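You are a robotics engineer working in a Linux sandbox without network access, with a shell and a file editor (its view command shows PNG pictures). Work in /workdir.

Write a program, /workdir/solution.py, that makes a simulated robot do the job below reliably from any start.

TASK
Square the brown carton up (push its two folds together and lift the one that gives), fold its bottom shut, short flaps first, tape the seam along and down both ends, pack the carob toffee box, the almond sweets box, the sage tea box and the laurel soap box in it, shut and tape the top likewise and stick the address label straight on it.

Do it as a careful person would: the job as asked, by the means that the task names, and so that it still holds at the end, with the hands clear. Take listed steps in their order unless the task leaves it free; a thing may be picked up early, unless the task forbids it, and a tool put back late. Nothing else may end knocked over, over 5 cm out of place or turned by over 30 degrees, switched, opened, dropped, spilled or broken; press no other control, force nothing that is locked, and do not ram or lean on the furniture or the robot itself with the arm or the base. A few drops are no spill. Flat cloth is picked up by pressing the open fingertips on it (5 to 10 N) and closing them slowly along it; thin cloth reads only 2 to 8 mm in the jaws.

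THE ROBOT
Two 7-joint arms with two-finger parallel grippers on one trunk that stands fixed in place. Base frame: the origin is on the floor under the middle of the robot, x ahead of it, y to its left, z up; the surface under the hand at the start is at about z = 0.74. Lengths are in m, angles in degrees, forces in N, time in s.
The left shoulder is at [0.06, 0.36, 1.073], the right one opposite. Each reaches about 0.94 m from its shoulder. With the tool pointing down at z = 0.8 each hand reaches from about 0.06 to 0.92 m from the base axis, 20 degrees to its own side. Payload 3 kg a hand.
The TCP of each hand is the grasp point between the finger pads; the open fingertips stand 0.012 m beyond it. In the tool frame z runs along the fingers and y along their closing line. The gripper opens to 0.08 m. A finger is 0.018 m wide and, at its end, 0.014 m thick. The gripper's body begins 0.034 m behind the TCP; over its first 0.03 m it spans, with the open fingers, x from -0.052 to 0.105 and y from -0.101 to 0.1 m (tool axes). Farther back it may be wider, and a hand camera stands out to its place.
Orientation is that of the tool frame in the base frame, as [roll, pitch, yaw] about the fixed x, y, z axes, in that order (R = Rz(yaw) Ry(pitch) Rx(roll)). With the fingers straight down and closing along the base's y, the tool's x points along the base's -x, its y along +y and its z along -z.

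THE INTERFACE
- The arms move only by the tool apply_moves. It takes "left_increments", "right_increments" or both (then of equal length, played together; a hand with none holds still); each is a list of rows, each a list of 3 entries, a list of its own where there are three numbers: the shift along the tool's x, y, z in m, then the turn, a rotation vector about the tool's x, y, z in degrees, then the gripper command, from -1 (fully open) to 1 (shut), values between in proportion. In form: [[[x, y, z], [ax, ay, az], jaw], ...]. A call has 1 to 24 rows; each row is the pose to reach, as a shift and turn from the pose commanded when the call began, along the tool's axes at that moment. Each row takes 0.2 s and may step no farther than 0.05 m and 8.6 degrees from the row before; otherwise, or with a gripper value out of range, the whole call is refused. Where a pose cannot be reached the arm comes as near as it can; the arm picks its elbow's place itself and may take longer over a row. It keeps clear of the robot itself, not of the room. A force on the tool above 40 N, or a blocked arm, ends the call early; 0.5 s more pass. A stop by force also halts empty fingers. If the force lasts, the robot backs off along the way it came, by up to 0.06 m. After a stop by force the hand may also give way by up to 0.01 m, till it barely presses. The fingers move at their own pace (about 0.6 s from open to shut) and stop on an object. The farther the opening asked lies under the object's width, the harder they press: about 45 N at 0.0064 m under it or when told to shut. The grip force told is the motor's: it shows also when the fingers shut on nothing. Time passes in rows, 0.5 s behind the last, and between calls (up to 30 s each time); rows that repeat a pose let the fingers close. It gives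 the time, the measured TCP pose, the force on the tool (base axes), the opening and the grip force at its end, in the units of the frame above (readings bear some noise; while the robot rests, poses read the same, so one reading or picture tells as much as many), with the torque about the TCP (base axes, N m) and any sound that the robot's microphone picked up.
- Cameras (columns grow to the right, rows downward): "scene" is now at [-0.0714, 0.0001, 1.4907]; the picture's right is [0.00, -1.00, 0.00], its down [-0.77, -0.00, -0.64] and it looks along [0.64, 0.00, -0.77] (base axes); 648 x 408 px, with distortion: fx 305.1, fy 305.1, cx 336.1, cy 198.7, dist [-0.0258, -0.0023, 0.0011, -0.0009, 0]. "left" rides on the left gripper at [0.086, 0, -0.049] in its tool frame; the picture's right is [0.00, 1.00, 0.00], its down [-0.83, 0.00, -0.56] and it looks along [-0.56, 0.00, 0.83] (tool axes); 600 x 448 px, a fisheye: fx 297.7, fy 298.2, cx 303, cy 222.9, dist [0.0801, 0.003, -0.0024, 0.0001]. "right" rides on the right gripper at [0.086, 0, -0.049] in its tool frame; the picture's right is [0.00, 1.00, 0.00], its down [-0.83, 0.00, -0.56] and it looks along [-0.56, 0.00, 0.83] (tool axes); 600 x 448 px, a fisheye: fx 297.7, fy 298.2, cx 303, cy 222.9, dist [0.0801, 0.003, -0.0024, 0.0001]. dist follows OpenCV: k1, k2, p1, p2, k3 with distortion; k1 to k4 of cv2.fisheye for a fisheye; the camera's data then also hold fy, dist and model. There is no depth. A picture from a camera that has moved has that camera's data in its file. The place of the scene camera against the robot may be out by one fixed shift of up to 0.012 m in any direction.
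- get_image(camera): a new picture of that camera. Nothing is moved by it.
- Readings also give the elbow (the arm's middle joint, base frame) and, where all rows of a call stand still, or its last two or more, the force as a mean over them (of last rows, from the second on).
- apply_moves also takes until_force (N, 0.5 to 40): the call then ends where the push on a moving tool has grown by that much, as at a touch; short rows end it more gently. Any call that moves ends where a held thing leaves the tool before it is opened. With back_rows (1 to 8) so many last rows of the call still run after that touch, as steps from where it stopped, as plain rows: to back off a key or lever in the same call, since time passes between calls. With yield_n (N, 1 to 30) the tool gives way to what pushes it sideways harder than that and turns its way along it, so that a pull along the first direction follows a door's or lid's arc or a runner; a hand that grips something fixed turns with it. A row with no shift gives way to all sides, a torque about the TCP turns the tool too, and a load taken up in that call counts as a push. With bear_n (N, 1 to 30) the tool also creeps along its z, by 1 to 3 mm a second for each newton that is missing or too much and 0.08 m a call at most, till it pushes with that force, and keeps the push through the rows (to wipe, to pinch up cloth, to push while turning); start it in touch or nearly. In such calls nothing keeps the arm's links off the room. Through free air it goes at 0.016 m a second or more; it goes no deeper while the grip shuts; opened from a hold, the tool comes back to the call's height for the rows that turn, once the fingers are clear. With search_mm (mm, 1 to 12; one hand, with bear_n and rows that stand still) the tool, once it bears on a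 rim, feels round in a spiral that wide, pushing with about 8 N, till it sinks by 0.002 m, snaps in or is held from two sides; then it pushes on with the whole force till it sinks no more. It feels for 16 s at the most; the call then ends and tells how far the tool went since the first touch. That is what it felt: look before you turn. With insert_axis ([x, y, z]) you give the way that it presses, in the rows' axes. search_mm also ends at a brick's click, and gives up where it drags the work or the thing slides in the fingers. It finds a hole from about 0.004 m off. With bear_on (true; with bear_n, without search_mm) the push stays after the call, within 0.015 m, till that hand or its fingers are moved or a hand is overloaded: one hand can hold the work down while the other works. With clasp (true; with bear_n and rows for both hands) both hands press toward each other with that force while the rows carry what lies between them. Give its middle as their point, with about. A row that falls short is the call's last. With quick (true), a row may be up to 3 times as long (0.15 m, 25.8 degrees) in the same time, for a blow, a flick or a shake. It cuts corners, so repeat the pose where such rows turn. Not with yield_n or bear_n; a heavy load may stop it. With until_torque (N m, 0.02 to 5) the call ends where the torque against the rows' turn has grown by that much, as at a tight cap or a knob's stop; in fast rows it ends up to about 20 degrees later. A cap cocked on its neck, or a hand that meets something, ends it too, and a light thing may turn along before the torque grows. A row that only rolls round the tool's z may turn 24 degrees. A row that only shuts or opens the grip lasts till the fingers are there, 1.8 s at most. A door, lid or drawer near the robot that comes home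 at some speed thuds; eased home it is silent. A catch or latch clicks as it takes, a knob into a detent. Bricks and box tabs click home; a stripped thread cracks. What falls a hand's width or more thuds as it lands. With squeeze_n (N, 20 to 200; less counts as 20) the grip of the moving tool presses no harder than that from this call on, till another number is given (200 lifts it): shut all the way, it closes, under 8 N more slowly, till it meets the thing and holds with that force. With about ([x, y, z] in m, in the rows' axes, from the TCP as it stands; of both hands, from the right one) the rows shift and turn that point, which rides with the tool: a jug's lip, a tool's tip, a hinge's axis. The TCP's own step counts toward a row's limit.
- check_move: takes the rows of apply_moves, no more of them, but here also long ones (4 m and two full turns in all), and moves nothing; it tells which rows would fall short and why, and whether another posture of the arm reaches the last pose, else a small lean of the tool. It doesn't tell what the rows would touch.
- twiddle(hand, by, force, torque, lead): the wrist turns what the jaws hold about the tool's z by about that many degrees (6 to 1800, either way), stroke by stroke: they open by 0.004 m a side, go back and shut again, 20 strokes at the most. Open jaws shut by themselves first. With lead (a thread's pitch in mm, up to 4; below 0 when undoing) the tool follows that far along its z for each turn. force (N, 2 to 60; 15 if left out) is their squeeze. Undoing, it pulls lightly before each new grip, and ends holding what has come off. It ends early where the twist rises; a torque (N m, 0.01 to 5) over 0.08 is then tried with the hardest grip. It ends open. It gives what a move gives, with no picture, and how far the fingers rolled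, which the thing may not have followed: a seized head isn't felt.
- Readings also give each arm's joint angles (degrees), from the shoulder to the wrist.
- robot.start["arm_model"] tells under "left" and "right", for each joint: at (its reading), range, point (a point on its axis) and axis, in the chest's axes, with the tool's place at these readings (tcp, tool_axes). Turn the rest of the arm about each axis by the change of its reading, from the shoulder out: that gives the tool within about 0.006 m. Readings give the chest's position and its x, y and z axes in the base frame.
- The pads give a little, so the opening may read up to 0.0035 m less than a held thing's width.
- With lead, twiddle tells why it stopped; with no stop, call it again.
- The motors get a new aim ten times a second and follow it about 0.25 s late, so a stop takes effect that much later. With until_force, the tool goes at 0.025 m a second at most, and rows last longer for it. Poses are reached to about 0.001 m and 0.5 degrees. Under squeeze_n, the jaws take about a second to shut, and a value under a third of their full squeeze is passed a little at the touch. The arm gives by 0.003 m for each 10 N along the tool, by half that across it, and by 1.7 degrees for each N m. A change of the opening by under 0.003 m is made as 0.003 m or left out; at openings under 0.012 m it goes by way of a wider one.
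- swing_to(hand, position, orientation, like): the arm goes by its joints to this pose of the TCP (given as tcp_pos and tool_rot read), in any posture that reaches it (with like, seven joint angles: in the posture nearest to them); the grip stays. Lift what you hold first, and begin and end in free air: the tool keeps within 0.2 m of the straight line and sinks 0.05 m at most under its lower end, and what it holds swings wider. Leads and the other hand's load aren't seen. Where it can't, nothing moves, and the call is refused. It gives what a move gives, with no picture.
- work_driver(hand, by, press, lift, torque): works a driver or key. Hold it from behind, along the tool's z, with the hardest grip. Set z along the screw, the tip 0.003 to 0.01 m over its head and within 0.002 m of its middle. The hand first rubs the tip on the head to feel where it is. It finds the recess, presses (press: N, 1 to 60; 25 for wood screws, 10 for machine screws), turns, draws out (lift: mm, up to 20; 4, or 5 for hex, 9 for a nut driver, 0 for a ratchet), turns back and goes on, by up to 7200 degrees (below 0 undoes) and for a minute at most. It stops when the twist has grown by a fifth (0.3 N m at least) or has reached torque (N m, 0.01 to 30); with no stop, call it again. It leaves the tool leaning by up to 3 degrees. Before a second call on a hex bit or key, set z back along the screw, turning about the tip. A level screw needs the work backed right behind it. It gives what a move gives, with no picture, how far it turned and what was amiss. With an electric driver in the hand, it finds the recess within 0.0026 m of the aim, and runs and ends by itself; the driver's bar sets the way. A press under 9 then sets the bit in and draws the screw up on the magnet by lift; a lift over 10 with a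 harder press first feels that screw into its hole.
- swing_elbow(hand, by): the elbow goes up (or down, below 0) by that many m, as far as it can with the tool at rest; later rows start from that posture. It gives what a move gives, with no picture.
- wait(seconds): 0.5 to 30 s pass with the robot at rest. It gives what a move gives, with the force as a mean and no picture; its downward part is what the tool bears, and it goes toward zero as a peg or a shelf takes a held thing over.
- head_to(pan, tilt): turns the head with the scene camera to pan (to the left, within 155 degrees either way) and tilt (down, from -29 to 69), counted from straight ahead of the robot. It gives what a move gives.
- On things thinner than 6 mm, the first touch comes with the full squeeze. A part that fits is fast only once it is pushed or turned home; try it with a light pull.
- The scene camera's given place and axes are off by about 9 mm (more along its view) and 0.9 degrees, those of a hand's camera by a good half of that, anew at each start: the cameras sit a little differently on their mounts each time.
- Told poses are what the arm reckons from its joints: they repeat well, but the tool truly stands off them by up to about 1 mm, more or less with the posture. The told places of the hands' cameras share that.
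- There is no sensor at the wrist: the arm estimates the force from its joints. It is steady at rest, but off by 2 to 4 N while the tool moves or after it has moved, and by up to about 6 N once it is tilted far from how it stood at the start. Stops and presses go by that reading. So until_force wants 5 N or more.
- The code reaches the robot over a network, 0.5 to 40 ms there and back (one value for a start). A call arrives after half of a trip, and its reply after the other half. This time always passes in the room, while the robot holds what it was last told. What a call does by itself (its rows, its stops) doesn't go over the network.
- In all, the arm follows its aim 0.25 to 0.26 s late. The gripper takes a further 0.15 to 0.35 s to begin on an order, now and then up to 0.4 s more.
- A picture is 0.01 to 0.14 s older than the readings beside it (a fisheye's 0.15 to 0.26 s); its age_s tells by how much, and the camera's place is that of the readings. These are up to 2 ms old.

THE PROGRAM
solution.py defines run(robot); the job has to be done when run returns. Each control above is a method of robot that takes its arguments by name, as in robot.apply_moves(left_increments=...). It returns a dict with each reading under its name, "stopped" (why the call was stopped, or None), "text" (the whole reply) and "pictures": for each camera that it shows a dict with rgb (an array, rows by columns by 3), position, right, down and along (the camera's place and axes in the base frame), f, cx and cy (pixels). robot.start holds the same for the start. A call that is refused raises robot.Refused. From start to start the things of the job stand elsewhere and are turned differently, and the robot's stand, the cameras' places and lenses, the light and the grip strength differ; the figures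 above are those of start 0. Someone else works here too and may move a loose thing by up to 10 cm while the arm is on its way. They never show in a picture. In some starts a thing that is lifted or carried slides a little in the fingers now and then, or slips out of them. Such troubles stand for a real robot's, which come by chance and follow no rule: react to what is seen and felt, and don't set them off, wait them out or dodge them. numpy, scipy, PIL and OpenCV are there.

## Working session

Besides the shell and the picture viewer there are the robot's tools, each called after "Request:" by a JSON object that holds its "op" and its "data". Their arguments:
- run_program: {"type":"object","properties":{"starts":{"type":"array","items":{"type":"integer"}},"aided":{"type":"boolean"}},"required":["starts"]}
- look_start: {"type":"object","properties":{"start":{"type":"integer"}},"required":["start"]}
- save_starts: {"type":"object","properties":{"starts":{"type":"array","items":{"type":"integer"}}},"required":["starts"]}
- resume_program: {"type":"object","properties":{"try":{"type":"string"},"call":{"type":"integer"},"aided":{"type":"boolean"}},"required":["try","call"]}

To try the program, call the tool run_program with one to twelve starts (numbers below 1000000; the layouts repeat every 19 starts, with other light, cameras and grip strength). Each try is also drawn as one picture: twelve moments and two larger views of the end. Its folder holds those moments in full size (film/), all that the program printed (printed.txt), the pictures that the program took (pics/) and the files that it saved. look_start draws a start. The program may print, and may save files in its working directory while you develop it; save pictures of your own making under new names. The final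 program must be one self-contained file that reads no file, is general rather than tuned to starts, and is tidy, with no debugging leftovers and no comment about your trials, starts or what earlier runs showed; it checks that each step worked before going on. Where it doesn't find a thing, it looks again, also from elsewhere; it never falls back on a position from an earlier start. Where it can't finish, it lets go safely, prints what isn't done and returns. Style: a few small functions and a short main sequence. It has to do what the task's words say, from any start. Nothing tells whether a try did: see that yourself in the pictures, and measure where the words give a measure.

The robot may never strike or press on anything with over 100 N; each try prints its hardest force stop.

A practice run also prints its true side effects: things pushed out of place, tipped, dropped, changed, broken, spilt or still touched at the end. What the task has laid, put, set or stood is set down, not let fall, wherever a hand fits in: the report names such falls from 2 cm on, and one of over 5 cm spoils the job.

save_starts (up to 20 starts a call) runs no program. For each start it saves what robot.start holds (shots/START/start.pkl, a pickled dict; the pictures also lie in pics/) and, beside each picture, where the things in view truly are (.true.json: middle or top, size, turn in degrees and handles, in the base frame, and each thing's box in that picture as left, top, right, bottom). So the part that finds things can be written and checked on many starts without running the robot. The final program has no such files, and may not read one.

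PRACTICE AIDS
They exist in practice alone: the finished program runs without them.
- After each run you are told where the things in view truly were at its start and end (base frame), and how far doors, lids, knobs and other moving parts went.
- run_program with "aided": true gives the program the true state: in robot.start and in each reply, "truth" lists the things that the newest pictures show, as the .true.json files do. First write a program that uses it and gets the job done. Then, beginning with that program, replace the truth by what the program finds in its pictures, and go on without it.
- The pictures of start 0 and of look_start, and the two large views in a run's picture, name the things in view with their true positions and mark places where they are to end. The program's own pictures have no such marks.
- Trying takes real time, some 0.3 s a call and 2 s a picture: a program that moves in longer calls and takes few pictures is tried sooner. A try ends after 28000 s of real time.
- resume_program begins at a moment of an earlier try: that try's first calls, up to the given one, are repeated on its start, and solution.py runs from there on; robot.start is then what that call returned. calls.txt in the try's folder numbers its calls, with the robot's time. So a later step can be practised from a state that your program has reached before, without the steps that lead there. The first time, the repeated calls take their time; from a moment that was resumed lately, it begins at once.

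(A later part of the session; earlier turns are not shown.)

```bash
cd /workdir; cat > solution.py <<'EOF'
import numpy as np
from scipy.spatial.transform import Rotation as Rot
def run(robot):
    s=robot.start
    print([m for m in dir(robot) if not m.startswith('_')])
    print([t for t in s.get('truth',[])] if not isinstance(s.get('truth'),dict) else s['truth'].keys())
    def look(hand,cam,target,yaw=0):
        # put the camera at cam, looking at target
        cam=np.array(cam);a=np.array(target)-cam;a/=np.linalg.norm(a)
        r=np.array([np.sin(np.radians(yaw))*-1,np.cos(np.radians(yaw)),0]);r-=a*(r@a);r/=np.linalg.norm(r)
        d=np.cross(a,r)
        C=np.array([[0,1,0],[-.8266,0,-.5628],[-.5628,0,.8266]]).T
        R=np.array([r,d,a]).T@C.T
        p=cam-R@np.array([.086,0,-.049])
        try:
            o=robot.swing_to(hand=hand,position=list(p),orientation=list(Rot.from_matrix(R).as_euler('xyz',degrees=True)))
            print(o['text'])
            o=robot.get_image(camera=hand)
            print(o.keys())
            return o
        except robot.Refused as e: print('refused',e)
    look('right',[.58,-.16,1.0],[.76,-.16,.86])
    look('right',[.60,-.08,1.0],[.76,-.08,.90])
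    look('right',[.60,-.25,1.0],[.76,-.25,.90])
    look('right',[.62,-.16,.93],[.74,-.16,.80])
    look('right',[.43,-.48,.98],[.44,-.48,.76])
    look('right',[.52,-.48,.96],[.53,-.48,.76])
    look('right',[.45,-.30,.92],[.45,-.48,.76],yaw=-90)
    look('right',[.40,-.18,1.05],[.41,-.18,.76])
    look('left',[.52,.08,.99],[.54,.08,.81])
    look('left',[.40,.08,.9],[.54,.08,.81])
    look('left',[.54,.25,.9],[.54,.08,.81],yaw=-90)
    o=robot.apply_moves(left_increments=[[[0,0,-.01],[0,0,0],-1]])
    print(o.keys(),o['pictures'].keys() if 'pictures' in o else None)
    print(o['text'])
    print(robot.check_move(left_increments=[[[0,0,-.01],[0,0,0],-1],[[-1,0,-.01],[0,0,0],-1]]))
EOF
```

```text
(no output)
```

Request:
{"op": "run_program", "data": {"starts": [2], "aided": true}}

```text
start 2: the program ran to its end; ended at 24 s after 24 calls; force stops 0; side effects: none; picture: runs/002_start2/film.png
truly, at the start (base frame, m): brown carton middle [0.405, -0.175, 0.742], turned -90.0 degrees; carob toffee box middle [0.333, -0.025, 0.756], turned -179.0 degrees; brown carton inside top [0.365, -0.175, 0.818], turned -90.0 degrees; almond sweets box middle [0.368, 0.108, 0.758], turned 166.0 degrees; sage tea box middle [0.503, -0.034, 0.76], turned -175.0 degrees; laurel soap box middle [0.39, 0.211, 0.755], turned 57.0 degrees; address label middle [0.535, 0.08, 0.815], turned -90.0 degrees; brown carton back top flap middle [0.489, -0.325, 0.751], turned to 0.0 degrees (shut 90.0, open 0.0); brown carton back wall middle [0.405, -0.325, 0.751], turned to 178.0 degrees (shut 90.0, open 0.0); red tape gun middle [0.444, -0.556, 0.769], turned 10.0 degrees; label feeder middle [0.561, 0.08, 0.777], turned -90.0 degrees; brown carton back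 bottom flap middle [0.321, -0.325, 0.751], turned to 0.0 degrees (shut 90.0, open 0.0); brown carton front top flap middle [0.489, -0.175, 0.742], turned to 0.0 degrees (shut 90.0, open 0.0); brown carton left top flap middle [0.485, -0.15, 0.748], turned to 0.0 degrees (shut 90.0, open 0.0); brown carton left wall middle [0.405, -0.15, 0.748], turned to 2.0 degrees (shut 90.0, open 0.0); leaflet middle [0.809, -0.25, 0.873], turned -90.0 degrees
truly, at the end (base frame, m): brown carton middle [0.405, -0.175, 0.742], turned -90.0 degrees; carob toffee box middle [0.333, -0.025, 0.756], turned -179.0 degrees; brown carton inside top [0.365, -0.175, 0.818], turned -90.0 degrees; almond sweets box middle [0.368, 0.108, 0.758], turned 166.0 degrees; sage tea box middle [0.503, -0.034, 0.76], turned -175.0 degrees; laurel soap box middle [0.39, 0.211, 0.755], turned 57.0 degrees; address label middle [0.535, 0.08, 0.815], turned -90.0 degrees; label feeder middle [0.561, 0.08, 0.777], turned -90.0 degrees; brown carton left top flap middle [0.485, -0.15, 0.748], turned to 0.0 degrees (shut 90.0, open 0.0); brown carton left wall middle [0.405, -0.15, 0.748], turned to 2.0 degrees (shut 90.0, open 0.0); brown carton front top flap middle [0.489, -0.175, 0.742], turned to 0.0 degrees (shut 90.0, open 0.0); brown carton left bottom flap middle [0.325, -0.15, 0.748], turned to 0.0 degrees (shut 90.0, open 0.0); brown carton front bottom flap middle [0.321, -0.175, 0.742], turned to 0.0 degrees (shut 90.0, open 0.0); brown carton back wall middle [0.405, -0.325, 0.751], turned to 178.0 degrees (shut 90.0, open 0.0); brown carton back top flap middle [0.489, -0.325, 0.751], turned to 0.0 degrees (shut 90.0, open 0.0); brown carton back bottom flap middle [0.321, -0.325, 0.751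], turned to 0.0 degrees (shut 90.0, open 0.0)
truly, parts that move: brown carton back top flap turns from 90 (shut) to 0 (open) degrees: 0 at the start, 0 to 0 on the way, 0 at the end; brown carton back wall turns from 90 (shut) to 0 (open) degrees: 178 at the start, 178 to 178 on the way, 178 at the end; brown carton back bottom flap turns from 90 (shut) to 0 (open) degrees: 0 at the start, 0 to 0 on the way, 0 at the end; brown carton front top flap turns from 90 (shut) to 0 (open) degrees: 0 at the start, 0 to 0 on the way, 0 at the end; brown carton left top flap turns from 90 (shut) to 0 (open) degrees: 0 at the start, 0 to 0 on the way, 0 at the end; brown carton left wall turns from 90 (shut) to 0 (open) degrees: 2 at the start, 2 to 2 on the way, 2 at the end; brown carton left bottom flap turns from 90 (shut) to 0 (open) degrees: 0 at the start, 0 to 0 on the way, 0 at the end; brown carton front bottom flap turns from 90 (shut) to 0 (open) degrees: 0 at the start, 0 to 0 on the way, 0 at the end
: [0.188, 0.138], 'yaw': -90.0}, {'name': 'almond sweets box', 'centre': [0.368, 0.108, 0.758], 'size': [0.08, 0.052, 0.036], 'yaw': 166.0, 'tilt': 0, 'foot_top_z': [0.74, 0.776]}, {'name': 'sage tea box', 'centre': [0.503, -0.034, 0.76], 'size': [0.07, 0.048, 0.04], 'yaw': -175.0, 'tilt': 0, 'foot_top_z': [0.74, 0.78]}, {'name': 'laurel soap box', 'centre': [0.39, 0.211, 0.755], 'size': [0.075, 0.05, 0.03], 'yaw': 57.0, 'tilt': 0, 'foot_top_z': [0.74, 0.77]}, {'name': 'address label', 'centre': [0.535, 0.08, 0.815], 'size': [0.076, 0.114, 0.0], 'yaw': -90.0, 'tilt': 0, 'foot_top_z': [0.814, 0.816]}, {'name': 'label feeder', 'centre': [0.561, 0.08, 0.777], 'size': [0.12, 0.118, 0.075], 'yaw': -90.0, 'tilt': 0, 'foot_top_z': [0.74, 0.815]}, {'name': 'brown carton left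 top flap', 'centre': [0.485, -0.15, 0.748], 'handles': [[0.515, -0.15, 0.748]], 'moves': 'turns', 'axis': [0.0, 1.0, -0.03], 'pivot': [0.447, -0.15, 0.748], 'now': 0.0, 'shut_open': [90.0, 0.0]}, {'name': 'brown carton left wall', 'centre': [0.405, -0.15, 0.748], 'moves': 'turns', 'axis': [-1.0, 0.0, 0.0], 'pivot': [0.405, -0.225, 0.749], 'now': 2.0, 'shut_open': [90.0, 0.0]}, {'name': 'brown carton front top flap', 'centre': [0.489, -0.175, 0.742], 'handles': [[0.519, -0.175, 0.742]], 'moves': 'turns', 'axis': [0.0, -1.0, 0.0], 'pivot': [0.451, -0.175, 0.742], 'now': 0.0, 'shut_open': [90.0, 0.0]}, {'name': 'brown carton left bottom flap', 'centre': [0.325, -0.15, 0.748], 'handles': [[0.295, -0.174, 0.749]], 'moves': 'turns', 'axis': [0.0, -1.0, 0.03], 'pivot': [0.363, -0.15, 0.748], 'now': 0.0, 'shut_open': [90.0, 0.0]}, {'name': 'brown carton front bottom flap', 'centre': [0.321, -0.175, 0.742], 'handles': [[0.291, -0.143, 0.742]], 'moves': 'turns', 'axis': [0.0, 1.0, 0.0], 'pivot': [0.359, -0.175, 0.742], 'now': 0.0, 'shut_open': [90.0, 0.0]}, {'name': 'brown carton back wall', 'centre': [0.405, -0.325, 0.751], 'moves': 'turns', 'axis': [-1.0, 0.0, 0.0], 'pivot': [0.405, -0.425, 0.749], 'now': 178.0, 'shut_open': [90.0, 0.0]}, {'name': 'brown carton back top flap', 'centre': [0.489, -0.325, 0.751], 'handles': [[0.519, -0.325, 0.751]], 'moves': 'turns', 'axis': [0.0, 1.0, 0.0], 'pivot': [0.451, -0.325, 0.751], 'now': 0.0, 'shut_open': [90.0, 0.0]}, {'name': 'brown carton back bottom flap', 'centre': [0.321, -0.325, 0.751], 'handles': [[0.292, -0.357, 0.751]], 'moves': 'turns', 'axis': [0.0, -1.0, 0.0], 'pivot': [0.359, -0.325, 0.751], 'now': 0.0, 'shut_open': [90.0, 0.0]}], 'pictures': {}}
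```

```bash
cd /workdir; ls runs/002_start2 runs/002_start2/pics runs/002_start2/film; cat runs/002_start2/calls.txt | cut -c1-200 | head -30; cut -c1-420 runs/002_start2/printed.txt | grep -v "^left_\|^right_\|^chest\|^head" | head -40
cat > tmp/mont.py <<'EOF'
import sys,cv2,numpy as np
def mont(files,out,cols=3,scale=1.0,crop=None):
    ims=[cv2.imread(f) for f in files]
    if crop: ims=[i[crop[1]:crop[3],crop[0]:crop[2]] for i in ims]
    ims=[cv2.resize(i,None,fx=scale,fy=scale,interpolation=cv2.INTER_AREA if scale<1 else cv2.INTER_CUBIC) for i in ims]
    H=max(i.shape[0] for i in ims);W=max(i.shape[1] for i in ims)
    o=np.zeros((H*((len(ims)+cols-1)//cols),W*min(cols,len(ims)),3),np.uint8)
    for k,(i,f) in enumerate(zip(ims,files)):
        i=i.copy();cv2.putText(i,f.split('/')[-1][:-4],(4,14),0,.45,(0,0,255),1)
        o[k//cols*H:k//cols*H+i.shape[0],k%cols*W:k%cols*W+i.shape[1]]=i
    cv2.imwrite(out,o)
if __name__=='__main__':
    mont(sys.argv[3:],'/workdir/tmp/a.jpg',int(sys.argv[1]),float(sys.argv[2]))
EOF
python3 tmp/mont.py 2 1.2 $(ls runs/002_start2/pics/*.png | grep -v 000_ | head -4)
```

```text
runs/002_start2:
calls.txt
film
film.png
pics
printed.txt
solution.py

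runs/002_start2/film:
00_0s.png
01_0s.png
02_6s.png
03_6s.png
04_12s.png
05_12s.png
06_18s.png
07_18s.png
08_24s.png
09_24s.png
10_24s.png
11_24s.png

runs/002_start2/pics:
000_left.json
000_left.png
000_right.json
000_right.png
000_scene.json
000_scene.png
002_right.json
002_right.png
004_right.json
004_right.png
006_right.json
006_right.png
009_right.json
009_right.png
011_right.json
011_right.png
013_right.json
013_right.png
016_right.json
016_right.png
018_right.json
018_right.png
020_left.json
020_left.png
023_left.json
023_left.png
025_left.json
025_left.png
1 1.7 s swing_to
2 1.8 s get_image
3 2.8 s swing_to
4 2.8 s get_image
5 4.3 s swing_to
6 4.3 s get_image
7 5.6 s swing_to
8 5.7 s get_image
9 7.2 s swing_to
10 7.3 s get_image
11 8.6 s swing_to
12 8.6 s get_image
13 12.0 s swing_to
14 12.1 s get_image
15 14.6 s swing_to
16 14.6 s get_image
17 16.2 s swing_to
18 16.2 s get_image
19 18.5 s swing_to
20 18.5 s get_image
21 23.0 s swing_to
22 23.1 s get_image
23 23.8 s apply_moves
24 23.9 s check_move
['Refused', 'start']
[{'name': 'brown carton', 'centre': [0.405, -0.175, 0.742], 'size': [0.2, 0.091, 0.004], 'yaw': -90.0, 'tilt': 0, 'foot_top_z': [0.74, 0.743]}, {'name': 'carob toffee box', 'centre': [0.333, -0.025, 0.756], 'size': [0.08, 0.05, 0.032], 'yaw': -179.0, 'tilt': 0, 'foot_top_z': [0.74, 0.772]}, {'name': 'brown carton inside', 'top': [0.365, -0.175, 0.818], 'size': [0.188, 0.138], 'yaw': -90.0}, {'name': 'almond sweets bo
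t: 1.7
dict_keys(['stopped', 'text', 'taken', 'truth', 'pictures'])
t: 2.8
dict_keys(['stopped', 'text', 'taken', 'truth', 'pictures'])
t: 4.3
dict_keys(['stopped', 'text', 'taken', 'truth', 'pictures'])
t: 5.6
dict_keys(['stopped', 'text', 'taken', 'truth', 'pictures'])
t: 7.2
dict_keys(['stopped', 'text', 'taken', 'truth', 'pictures'])
t: 8.6
dict_keys(['stopped', 'text', 'taken', 'truth', 'pictures'])
t: 12.0
dict_keys(['stopped', 'text', 'taken', 'truth', 'pictures'])
t: 14.6
dict_keys(['stopped', 'text', 'taken', 'truth', 'pictures'])
t: 16.2
dict_keys(['stopped', 'text', 'taken', 'truth', 'pictures'])
t: 18.5
dict_keys(['stopped', 'text', 'taken', 'truth', 'pictures'])
t: 23.0
dict_keys(['stopped', 'text', 'taken', 'truth', 'pictures'])
dict_keys(['stopped', 'text', 't', 'left_tcp_pos', 'left_tool_rot', 'left_force', 'left_torque', 'left_gripper_width', 'left_gripper_force', 'left_joint angles', 'left_elbow', 'right_tcp_pos', 'right_tool_rot', 'right_force', 'right_torque', 'right_gripper_width', 'right_gripper_force', 'right_joint angles', 'right_elbow', "left joints allow a turn about the tool's z of", 'chest position', 'chest axes', 'head pan, ti
t: 23.8
left joints allow a turn about the tool's z of: [170.0, -220.0]
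{'stopped': None, 'text': 'left hand would fall short: row 2 (row 2: the arm would meet the other arm; short by 0.698 m and 0.0 degrees; no clear posture reaches the last pose from here)', 'left hand would fall short': 'row 2 (row 2: the arm would meet the other arm; short by 0.698 m and 0.0 degrees; no clear posture reaches the last pose from here)', 'truth': [{'name': 'brown carton', 'centre': [0.405, -0.175, 0.742
```

View /workdir/tmp/a.jpg

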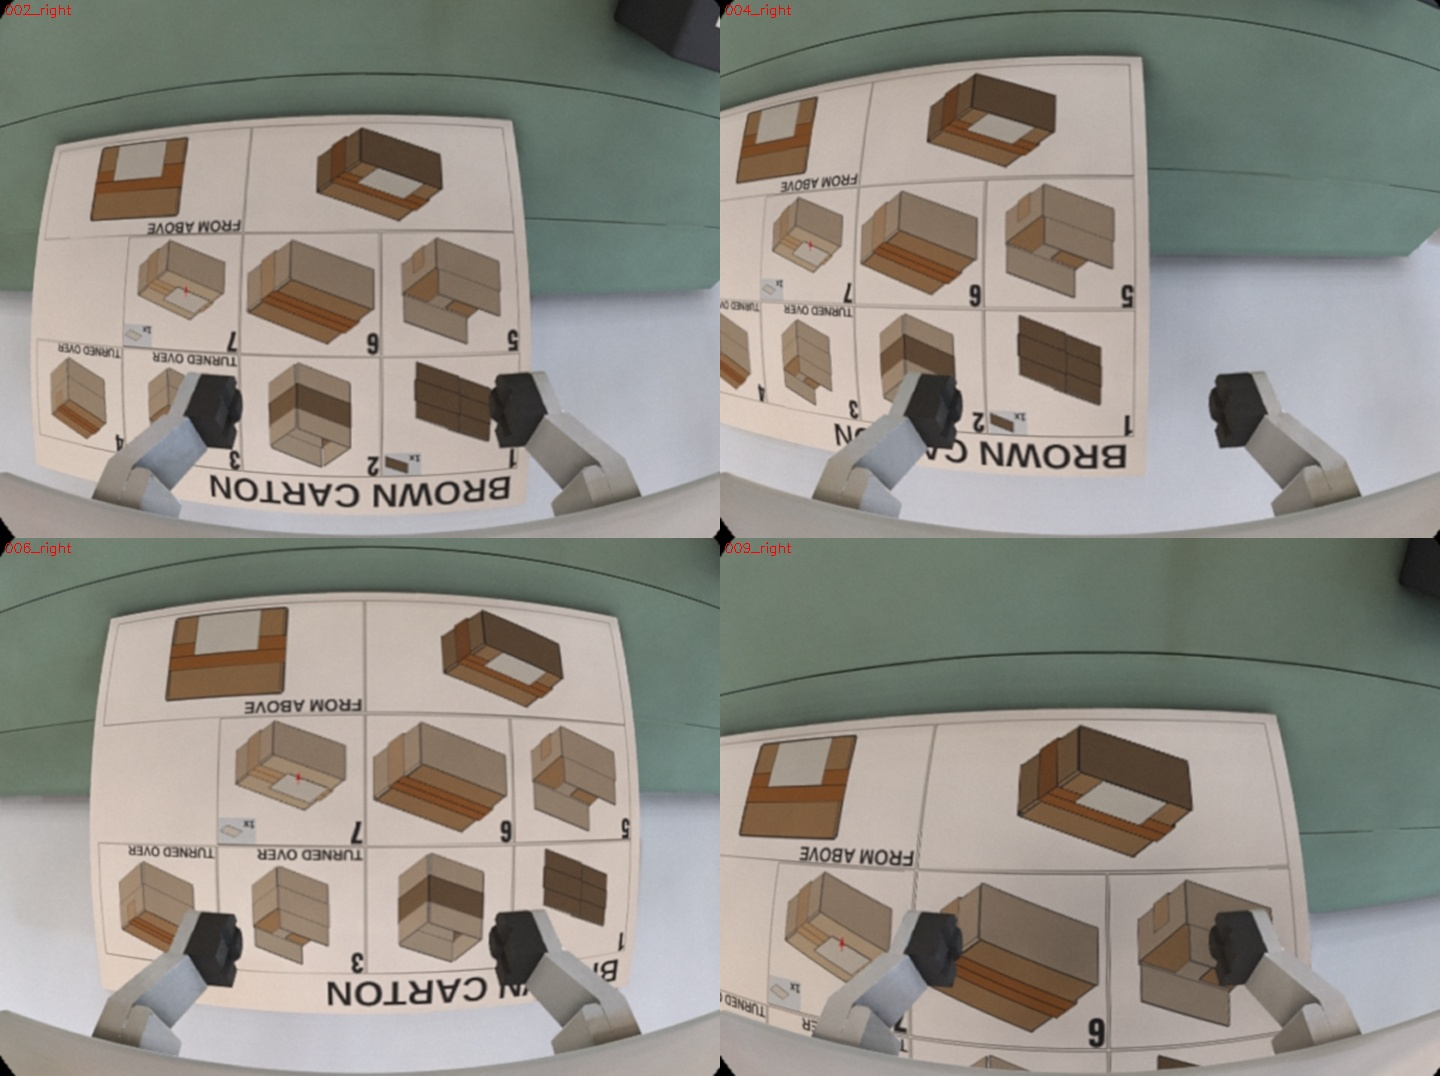

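```bash
cd /workdir; python3 tmp/mont.py 2 1.2 runs/002_start2/pics/{011,013,016,018}_right.png; cp tmp/a.jpg tmp/b.jpg;  python3 tmp/mont.py 2 1.2 runs/002_start2/pics/{020,023,025}_left.png; tail -2 runs/002_start2/printed.txt | cut -c1-100
```

```text
head pan, tilt: [-6.4, 54.9]
{'stopped': None, 'text': 'left hand would fall short: row 2 (row 2: the arm would meet the other ar
```

View /workdir/tmp/b.jpg

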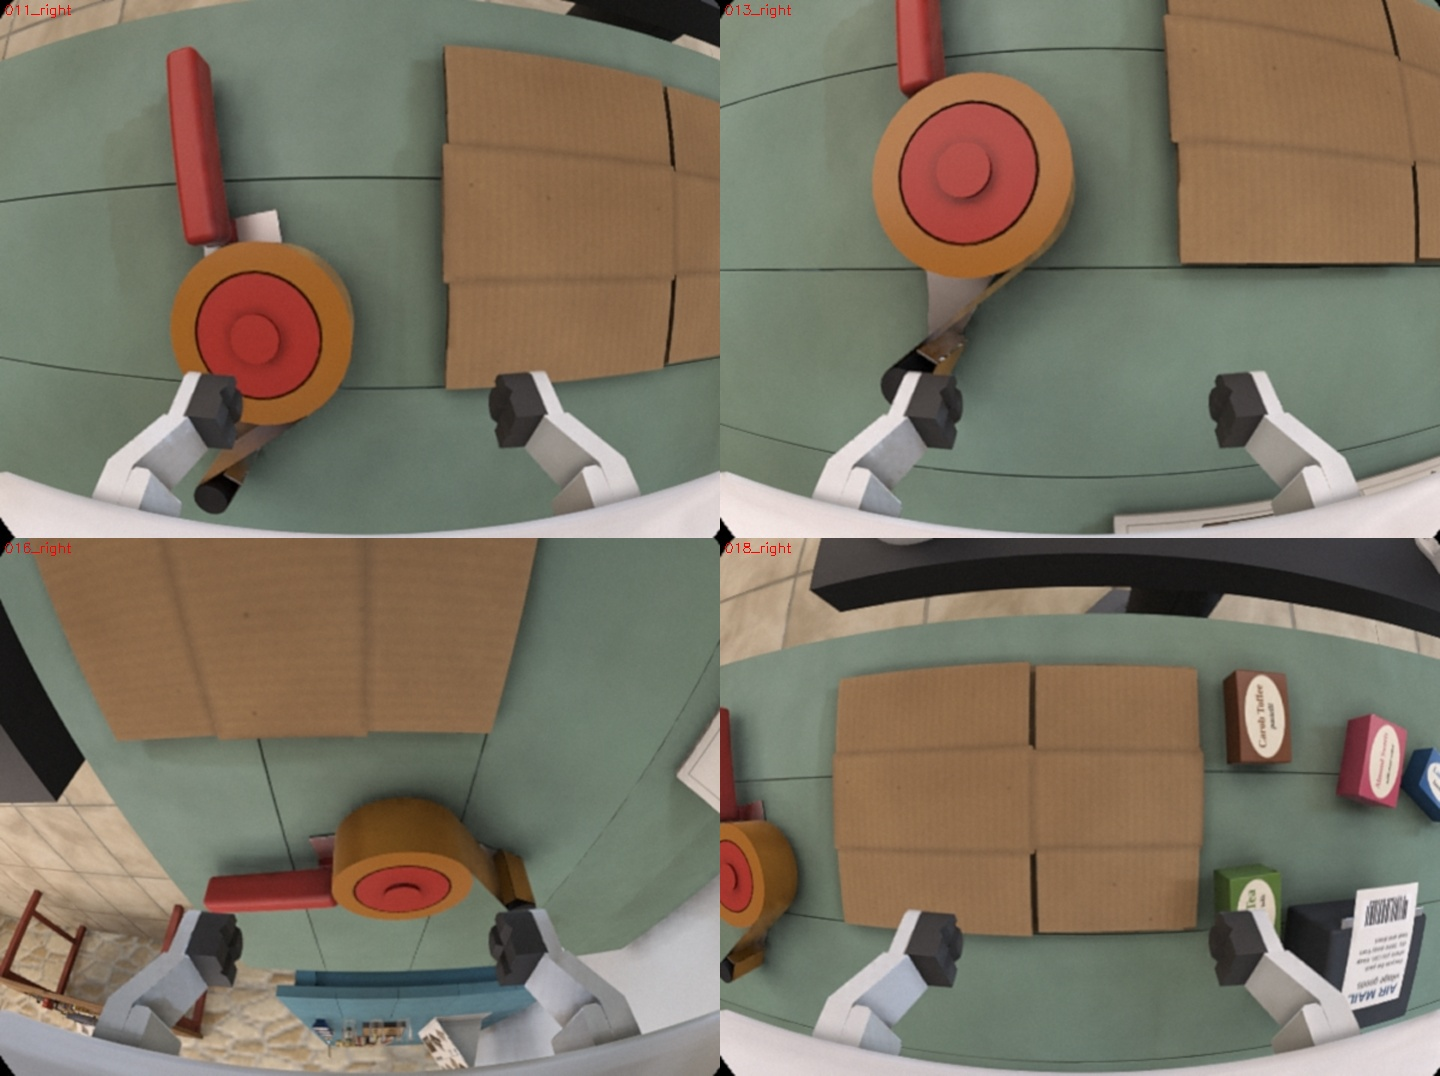

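View /workdir/tmp/a.jpg

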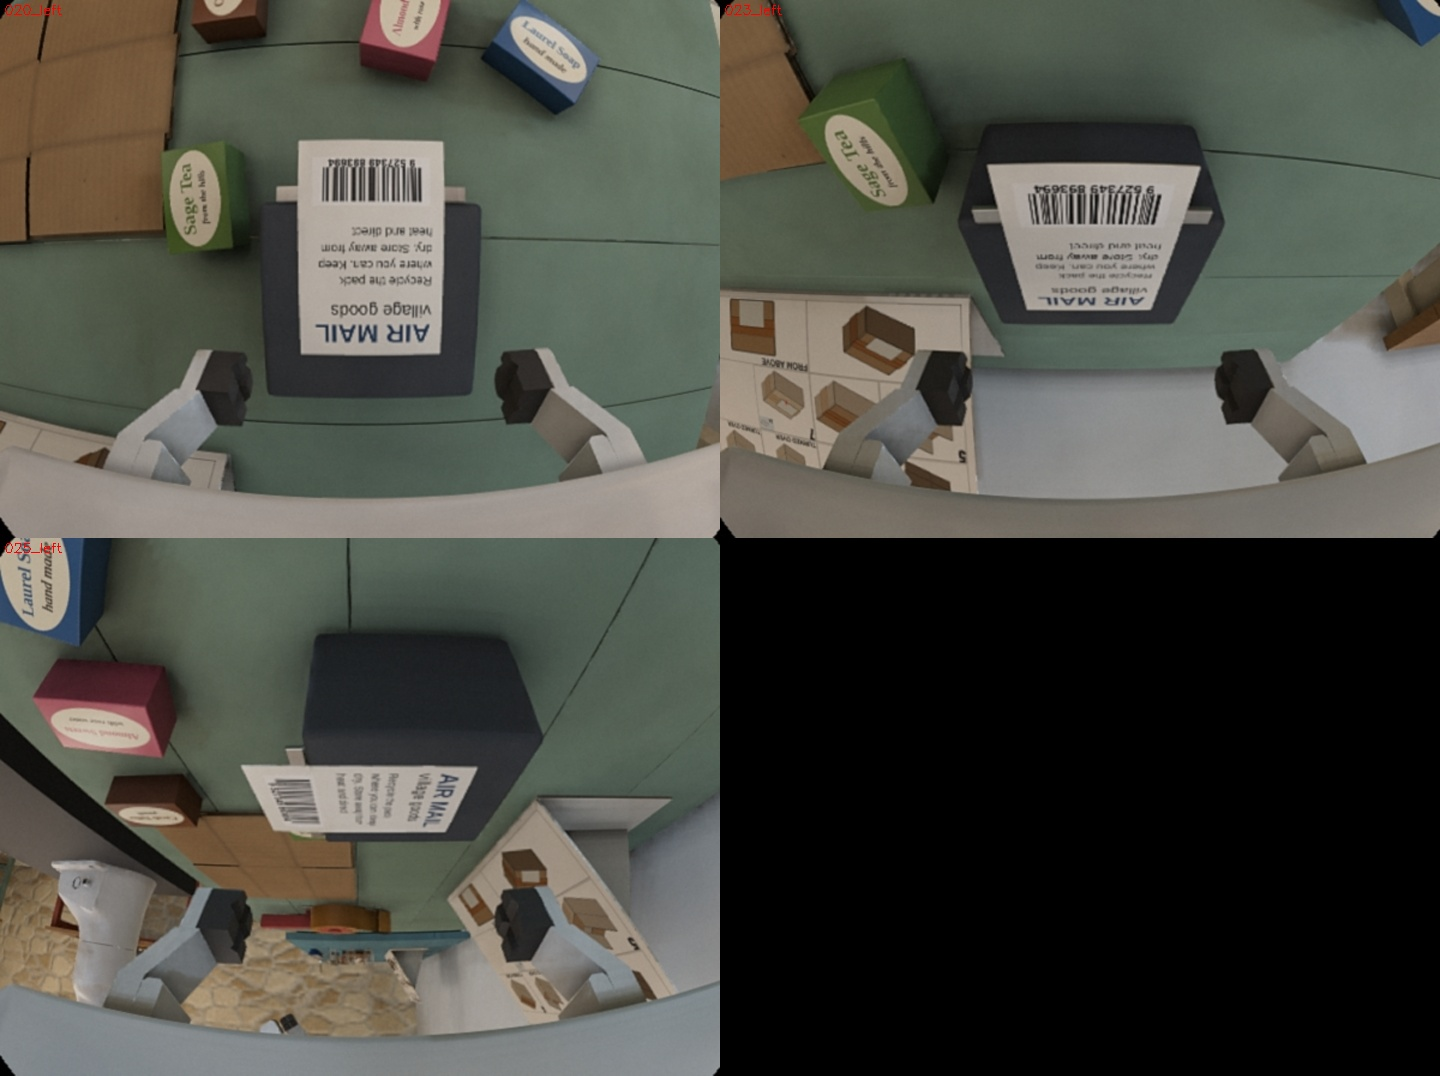

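View /workdir/runs/002_start2/film.png

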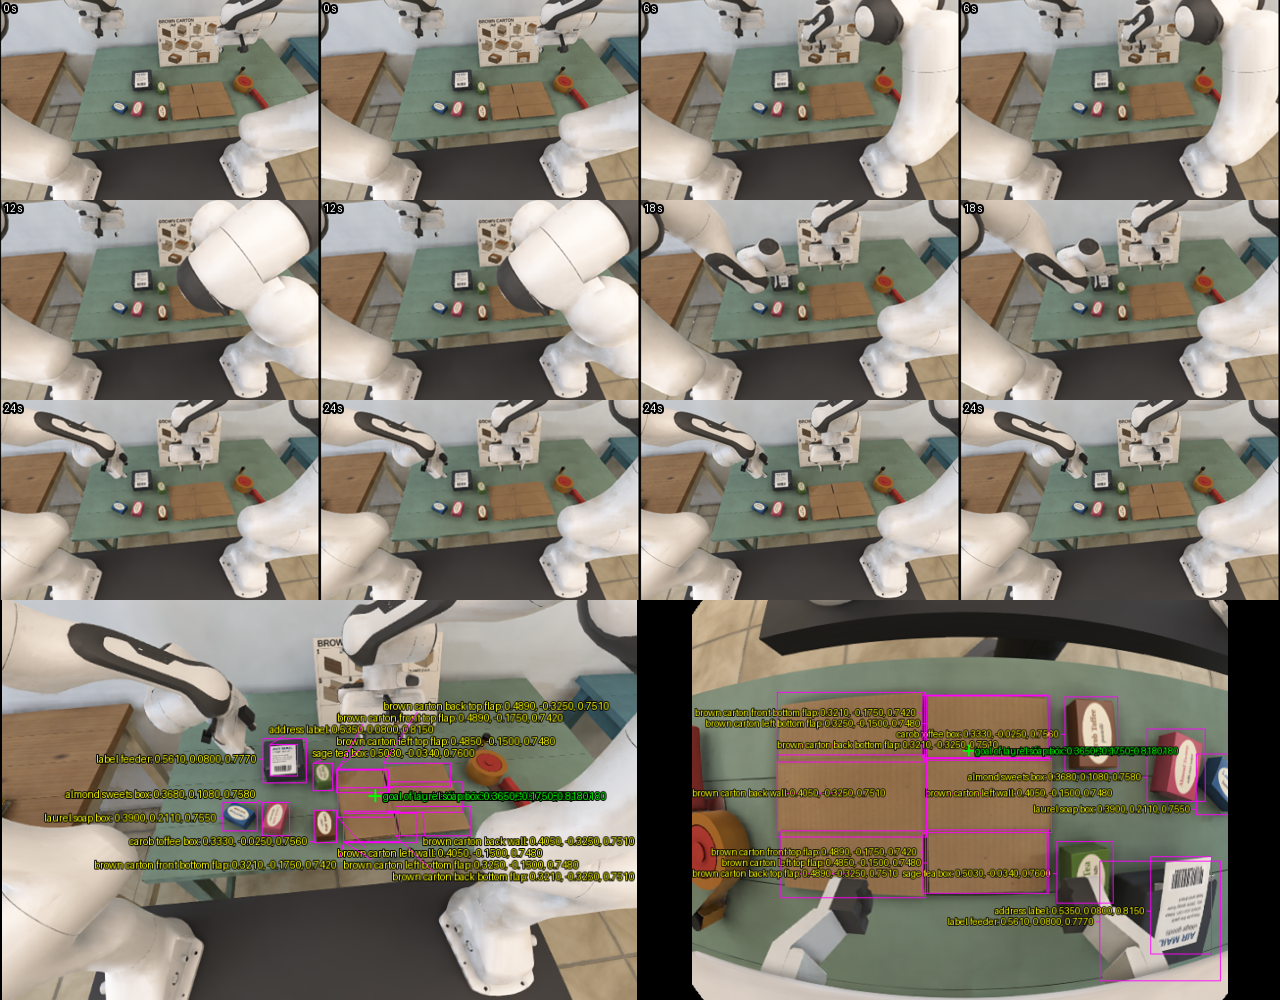

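```bash
mkdir -p /workdir/src /workdir/exp; cd /workdir
cat > src/motion.py <<'EOF'
import numpy as np
from scipy.spatial.transform import Rotation

HANDS = ("left", "right")
X, Y, Z = np.eye(3)
TABLE = 0.74
TIP = 0.012


class Failed(Exception):
    """A step of the job did not work."""


def unit(v):
    v = np.asarray(v, float)
    return v / np.linalg.norm(v)


def turn(axis, degrees):
    return Rotation.from_rotvec(unit(axis) * np.radians(degrees)).as_matrix()


def pose(position, rotation=None):
    T = np.eye(4)
    T[:3, 3] = position
    if rotation is not None:
        T[:3, :3] = rotation
    return T


def aim(fingers, camera):
    """Tool rotation with the fingers along one direction and the camera toward another."""
    z = unit(fingers)
    x = unit(np.asarray(camera, float) - z * np.dot(camera, z))
    return np.column_stack([x, np.cross(z, x), z])


def shifted(T, shift):
    return pose(T[:3, 3] + shift, T[:3, :3])


def turned(T, point, axis, degrees):
    R = turn(axis, degrees)
    return pose(point + R @ (T[:3, 3] - point), R @ T[:3, :3])


def tool_at(point, R, offset=(0, 0, TIP)):
    """Pose that brings a point of the tool (the fingertips, if not given) to a place."""
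    return pose(np.asarray(point, float) - R @ np.asarray(offset, float), R)


def gap(A, B):
    """Distance in m and angle in degrees between two poses."""
    angle = Rotation.from_matrix(A[:3, :3].T @ B[:3, :3]).magnitude()
    return np.linalg.norm(A[:3, 3] - B[:3, 3]), np.degrees(angle)


def blend(A, B, share):
    spin = Rotation.from_matrix(A[:3, :3].T @ B[:3, :3]).as_rotvec()
    return pose(A[:3, 3] + share * (B[:3, 3] - A[:3, 3]),
                A[:3, :3] @ Rotation.from_rotvec(spin * share).as_matrix())


class Arms:
    """Moves the hands through poses given in the base frame."""

    def __init__(self, robot):
        self.robot = robot
        self.reading = robot.wait(seconds=0.5)
        self.aimed = {h: self.at(h) for h in HANDS}
        self.opening = {h: self.width(h) if self.grip(h) < 5 else 0.0 for h in HANDS}

    def at(self, hand):
        R = Rotation.from_euler("xyz", self.reading[hand + "_tool_rot"], degrees=True)
        return pose(self.reading[hand + "_tcp_pos"], R.as_matrix())

    def width(self, hand):
        return self.reading[hand + "_gripper_width"]

    def grip(self, hand):
        return self.reading[hand + "_gripper_force"]

    def force(self, hand):
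        return np.array(self.reading[hand + "_force"])

    def joints(self, hand):
        return np.array(self.reading[hand + "_joint angles"])

    def rest(self, seconds=0.5):
        self.reading = self.robot.wait(seconds=seconds)

    def rows(self, hand, path):
        back = np.linalg.inv(self.aimed[hand])
        jaw = float(np.clip(1 - self.opening[hand] / 0.04, -1, 1))
        steps = [back @ T for T in path]
        return [[s[:3, 3].tolist(), Rotation.from_matrix(s[:3, :3]).as_rotvec(degrees=True).tolist(), jaw]
                for s in steps]

    def fill(self, ways, step, swivel):
        """Cuts the legs between the given poses into rows."""
        paths = {h: [] for h in ways}
        last = {h: self.aimed[h] for h in ways}
        for k in range(max(len(w) for w in ways.values())):
            goal = {h: w[min(k, len(w) - 1)] for h, w in ways.items()}
            gaps = [gap(last[h], goal[h]) for h in ways]
            count = int(np.ceil(max(1e-3, *(max(d / step, a / swivel) for d, a in gaps))))
            for h in ways:
                paths[h] += [blend(last[h], goal[h], (i + 1) / count) for i in range(count)]
            last = goal
        return paths

    def move(self, step=0.04, swivel=8.0, **given):
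        """Moves one or both hands through their poses; gives the reason for a stop, if any."""
        ways = {h: given.pop(h) for h in HANDS if h in given}
        ways = {h: w if isinstance(w, list) else [w] for h, w in ways.items()}
        paths = self.fill(ways, step, swivel)
        for first in range(0, len(next(iter(paths.values()))), 24):
            parts = {h: p[first:first + 24] for h, p in paths.items()}
            rows = {h + "_increments": self.rows(h, p) for h, p in parts.items()}
            self.reading = self.robot.apply_moves(**rows, **given)
            stopped = self.reading["stopped"]
            for h, part in parts.items():
                off, askew = gap(self.at(h), part[-1])
                free = np.linalg.norm(self.force(h)) < 3
                lost = stopped or off > 0.012 or askew > 5 or "bear_n" in given
                self.aimed[h] = self.at(h) if lost else part[-1]
            if stopped:
                return stopped
        return None

    def jaws(self, squeeze=None, **openings):
        self.opening.update(openings)
        extra = {"squeeze_n": squeeze} if squeeze else {}
        self.move(**{h: [self.aimed[h]] for h in openings}, **extra)

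    def swing(self, hand, T, like=None):
        angles = Rotation.from_matrix(T[:3, :3]).as_euler("xyz", degrees=True)
        extra = {} if like is None else {"like": [float(a) for a in like]}
        self.reading = self.robot.swing_to(hand=hand, position=T[:3, 3].tolist(), orientation=angles.tolist(), **extra)
        self.aimed[hand] = self.at(hand)

    def picture(self, camera):
        return self.robot.get_image(camera=camera)["pictures"][camera]
EOF
cat > src/dev.py <<'EOF'

# ---------------- dev helpers ----------------
import pickle, time
np.set_printoptions(precision=4, suppress=True, linewidth=200)
class Spy:
    def __init__(s, robot):
        s.r = robot; s.start = robot.start; s.Refused = robot.Refused; s.n = 0; s.truth = {}; s.log = []; s.verbose = True
        s.take(robot.start)
    def take(s, o):
        s.fresh = {t['name'].replace('brown carton ', ''): t for t in o.get('truth', [])}
        s.truth.update(s.fresh)
    def __getattr__(s, name):
        def call(**k):
            o = getattr(s.r, name)(**k); s.n += 1; s.take(o)
            s.log.append((s.n, name, {a: b for a, b in o.items() if a not in ('pictures', 'text')}))
            if s.verbose and 't' in o:
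                hs = [h for h in HANDS if h + '_increments' in k or k.get('hand') == h] or HANDS
                f = lambda v, d=3: '[' + ' '.join(f'{x:.{d}f}' for x in v) + ']'
                extra = [l for l in o['text'].split('\n') if not l.startswith(('t:', 'left_', 'right_', 'chest', 'head', 'left joints', 'right joints'))]
                print(f"#{s.n} {o['t']:.0f}s {name[:5]}", *[f"{h[0].upper()}{f(o[h+'_tcp_pos'])} F{f(o[h+'_force'],1)} w{o[h+'_gripper_width']*1000:.0f}" + (f" q{f(o[h+'_joint angles'],0)}" if s.verbose > 1 else '') for h in hs], s.angles(), *extra)
            elif s.verbose and name == 'get_image':
                print(f"#{s.n} pic {k['camera']}", s.angles())
            return o
        return call
    def angles(s):
        return ' '.join(''.join(w[0] for w in n.split()[:2]) + f"{t['now']:.0f}" for n, t in sorted(s.fresh.items()) if 'now' in t)
    def show(s, *names):
        for n, t in s.fresh.items():
            if any(m in n for m in names): print('   ', {a: b for a, b in t.items() if a != 'box'})
    def save(s):
        pickle.dump(s.log, open('log.pkl', 'wb'))

def run(robot):
    spy = Spy(robot)
    try:
        main(spy)
    except Exception:
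        import traceback; print(traceback.format_exc())
    spy.save()
    print('END', spy.n)
EOF
cat > mk.sh <<'EOF'
#!/bin/bash
# usage: mk.sh file...  -> solution.py = motion + dev + files
cd /workdir; cat src/motion.py src/dev.py "$@" > solution.py; python3 -m py_compile solution.py
EOF
chmod +x mk.sh
cat > exp/e1.py <<'EOF'
def main(r):
    a=Arms(r)
    DOWN=aim(-Z,-X)
    # clear boxes
    for n,to in (('sage tea box',[.52,.33]),('almond sweets box',[.42,.37]),('laurel soap box',[.62,.33])):
        t=r.truth[n]; c=np.array(t['centre']); d=turn(Z,t['yaw'])@X
        if d[0]>0.2: d=-d
        if abs(d[0])<.4 and d[1]<0: d=-d
        R=aim(-Z,d)
        a.move(left=[pose(c+Z*.12,R),pose(c+Z*.008,R)])
        a.jaws(left=0,squeeze=20)
        g=np.array([*to,c[2]+.009])
        a.move(left=[pose(c+Z*.12,R),pose(g+Z*.11,DOWN),pose(g,DOWN)])
        a.jaws(left=.08)
        a.move(left=pose(g+Z*.12,DOWN))
    c=np.array(r.truth['brown carton']['centre']); c[2]=TABLE
    A=c+Y*.1; B=c-Y*.1; C=c-Y*.25
    RL=aim(-Z,Y); RR=aim(-Z,-Y)
    a.opening.update(left=.04,right=.04)
    a.move(left=tool_at(A+Y*.025+Z*.1,RL),right=tool_at(C-Y*.025+Z*.1,RR))
    a.picture('left');a.picture('right');a.picture('scene')
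    a.move(left=tool_at(A+Y*.025+Z*.01,RL),right=tool_at(C-Y*.025+Z*.01,RR))
    for h in HANDS:
        a.move(**{h:shifted(a.aimed[h],-Z*.02)},until_force=6,step=.003)
        print(a.reading['text'])
    a.move(left=tool_at(A+Y*.025+Z*.002,RL),right=tool_at(C-Y*.025+Z*.002,RR))
    a.move(left=tool_at(A+Y*.01+Z*.002,RL),right=tool_at(C-Y*.01+Z*.002,RR),step=.005)
    a.picture('scene')
    for k in range(1,7):
        a.move(left=tool_at(A+Y*.01+Z*.002,RL),right=tool_at(C-Y*(.01-.002*k)+Z*.002,RR),step=.005)
    a.picture('scene');a.picture('left');a.picture('right')
    r.show('wall','carton')
EOF
./mk.sh exp/e1.py
```

```text
(no output)
```

Request:
{"op": "run_program", "data": {"starts": [4], "aided": true}}

```text
start 4: the program ran to its end; ended at 48 s after 35 calls; force stops 1, the hardest at 40 N; side effects: pp carton is still touched; pp carton right is still touched; pp carton back is still touched; pp carton left is still touched; picture: runs/003_start4/film.png
truly, at the start (base frame, m): brown carton middle [0.405, -0.125, 0.742], turned -90.0 degrees; carob toffee box middle [0.296, 0.278, 0.756], turned 166.0 degrees; brown carton inside top [0.365, -0.125, 0.818], turned -90.0 degrees; almond sweets box middle [0.301, 0.123, 0.758], turned -172.0 degrees; sage tea box middle [0.426, 0.055, 0.76], turned -107.0 degrees; laurel soap box middle [0.419, 0.171, 0.755], turned 22.0 degrees; address label middle [0.535, 0.13, 0.815], turned -90.0 degrees; brown carton back top flap middle [0.489, -0.275, 0.751], turned to 0.0 degrees (shut 90.0, open 0.0); brown carton front top flap middle [0.489, -0.125, 0.742], turned to 0.0 degrees (shut 90.0, open 0.0); brown carton back wall middle [0.405, -0.275, 0.751], turned to 178.0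 degrees (shut 90.0, open 0.0); brown carton left top flap middle [0.485, -0.1, 0.748], turned to 0.0 degrees (shut 90.0, open 0.0); brown carton left wall middle [0.405, -0.1, 0.748], turned to 2.0 degrees (shut 90.0, open 0.0); leaflet middle [0.809, -0.2, 0.873], turned -90.0 degrees; brown carton back bottom flap middle [0.321, -0.275, 0.751], turned to 0.0 degrees (shut 90.0, open 0.0); label feeder middle [0.561, 0.13, 0.777], turned -90.0 degrees; brown carton front bottom flap middle [0.321, -0.125, 0.742], turned to 0.0 degrees (shut 90.0, open 0.0)
truly, at the end (base frame, m): brown carton middle [0.405, -0.119, 0.742], turned -90.0 degrees; carob toffee box middle [0.296, 0.278, 0.756], turned 166.0 degrees; brown carton inside top [0.366, -0.118, 0.818], turned -90.0 degrees; almond sweets box middle [0.42, 0.371, 0.758], turned -180.0 degrees; sage tea box middle [0.52, 0.331, 0.76], turned 0.0 degrees; laurel soap box middle [0.62, 0.33, 0.755], turned 0.0 degrees; brown carton left wall middle [0.406, -0.093, 0.748], turned to 2.0 degrees (shut 90.0, open 0.0); brown carton right wall middle [0.405, -0.294, 0.744], turned to 2.0 degrees (shut 90.0, open 0.0); brown carton back wall middle [0.405, -0.268, 0.751], turned to 178.0 degrees (shut 90.0, open 0.0); brown carton left bottom flap middle [0.326, -0.093, 0.748], turned to 0.0 degrees (shut 90.0, open 0.0); brown carton left top flap middle [0.485, -0.094, 0.748], turned to 0.0 degrees (shut 90.0, open 0.0); brown carton right top flap middle [0.485, -0.294, 0.744], turned to -0.0 degrees (shut 90.0, open 0.0); brown carton right bottom flap middle [0.325, -0.293, 0.744], turned to -0.0 degrees (shut 90.0, open 0.0); red tape gun middle [0.444, -0.506, 0.769], turned 10.0 degrees; brown carton back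 top flap middle [0.489, -0.269, 0.751], turned to 0.0 degrees (shut 90.0, open 0.0); brown carton back bottom flap middle [0.321, -0.268, 0.751], turned to 0.0 degrees (shut 90.0, open 0.0)
truly, parts that move: brown carton back top flap turns from 90 (shut) to 0 (open) degrees: 0 at the start, 0 to 0 on the way, 0 at the end; brown carton front top flap turns from 90 (shut) to 0 (open) degrees: 0 at the start, 0 to 0 on the way, 0 at the end; brown carton back wall turns from 90 (shut) to 0 (open) degrees: 178 at the start, 178 to 178 on the way, 178 at the end; brown carton left top flap turns from 90 (shut) to 0 (open) degrees: 0 at the start, 0 to 0 on the way, 0 at the end; brown carton left wall turns from 90 (shut) to 0 (open) degrees: 2 at the start, 2 to 2 on the way, 2 at the end; brown carton back bottom flap turns from 90 (shut) to 0 (open) degrees: 0 at the start, 0 to 0 on the way, 0 at the end; brown carton front bottom flap turns from 90 (shut) to 0 (open) degrees: 0 at the start, 0 to 0 on the way, 0 at the end; brown carton left bottom flap turns from 90 (shut) to 0 (open) degrees: 0 at the start, 0 to 0 on the way, 0 at the end
.7]
stops so far: 1, the hardest at 40 N
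stopped in row 5 (right hand): the force on the tool changed by as much as was asked; the commanded pose now lies on the row's line, as far along as the tool got
#24 42s apply L[0.405 0.001 0.754] F[0.0 0.4 0.3] w40 R[0.405 -0.400 0.754] F[0.6 -0.6 -0.5] w40 bb0 bw178 lb0 lt0 lw2 rb-0 rt-0 rw2 stops so far: 1, the hardest at 40 N
#25 43s apply L[0.405 -0.015 0.754] F[0.2 2.7 0.1] w40 R[0.405 -0.385 0.754] F[-0.1 -2.6 1.0] w40 bb0 bw178 lb0 lt0 lw2 rb-0 rt-0 rw2 stops so far: 1, the hardest at 40 N
#26 pic scene bb0 bw178 lb0 lt0 lw2 rb-0 rt-0 rw2
#27 44s apply L[0.405 -0.015 0.754] F[0.3 2.8 0.1] w40 R[0.405 -0.383 0.754] F[-0.4 -3.3 0.9] w40 bt0 bw178 lb0 lt0 lw2 rb-0 rt-0 rw2 stops so far: 1, the hardest at 40 N
#28 45s apply L[0.405 -0.014 0.754] F[0.4 4.3 -0.3] w40 R[0.405 -0.382 0.754] F[-0.7 -5.5 0.7] w40 bt0 bw178 lb0 lt0 lw2 rb-0 rt-0 rw2 stops so far: 1, the hardest at 40 N
#29 46s apply L[0.405 -0.013 0.754] F[0.3 6.1 0.5] w40 R[0.405 -0.381 0.754] F[-1.0 -8.5 1.0] w40 bt0 bw178 lb0 lt0 lw2 rb-0 rt-0 rw2 stops so far: 1, the hardest at 40 N
#30 46s apply L[0.405 -0.012 0.754] F[0.2 8.6 2.2] w40 R[0.405 -0.379 0.754] F[-0.7 -12.6 1.6] w40 bt0 bw178 lb0 lt0 lw2 rb-0 rt-0 rw2 stops so far: 1, the hardest at 40 N
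#31 47s apply L[0.405 -0.011 0.754] F[-0.3 11.2 2.9] w40 R[0.405 -0.379 0.754] F[-0.6 -14.8 0.9] w40 bt0 bw178 lb0 lt0 lw2 rb-0 rt-0 rw2 stops so far: 1, the hardest at 40 N
#32 48s apply L[0.405 -0.010 0.754] F[-0.7 12.9 3.7] w40 R[0.405 -0.377 0.754] F[0.1 -16.4 0.6] w40 bt0 bw178 lb0 lt0 lw2 rb-0 rt-0 rw2 stops so far: 1, the hardest at 40 N
#33 pic scene bt0 bw178 lb0 lt0 lw2 rb-0 rt-0 rw2
#34 pic left bt0 bw178 lb0 lt0 lw2 rb-0 rt-0 rw2
#35 pic right bb0 bt0 bw178 lb0 lt0 lw2 rb-0 rt-0 rw2
    {'name': 'brown carton', 'centre': [0.405, -0.119, 0.742], 'size': [0.2, 0.091, 0.004], 'yaw': -90.0, 'tilt': 0, 'foot_top_z': [0.74, 0.744]}
    {'name': 'brown carton left wall', 'centre': [0.406, -0.093, 0.748], 'moves': 'turns', 'axis': [-1.0, 0.0, 0.0], 'pivot': [0.405, -0.168, 0.749], 'now': 2.0, 'shut_open': [90.0, 0.0]}
    {'name': 'brown carton right wall', 'centre': [0.405, -0.294, 0.744], 'moves': 'turns', 'axis': [-1.0, 0.0, 0.0], 'pivot': [0.405, -0.219, 0.744], 'now': 2.0, 'shut_open': [90.0, 0.0]}
    {'name': 'brown carton back wall', 'centre': [0.405, -0.268, 0.751], 'moves': 'turns', 'axis': [-1.0, 0.0, 0.0], 'pivot': [0.405, -0.369, 0.749], 'now': 178.0, 'shut_open': [90.0, 0.0]}
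END 35
```

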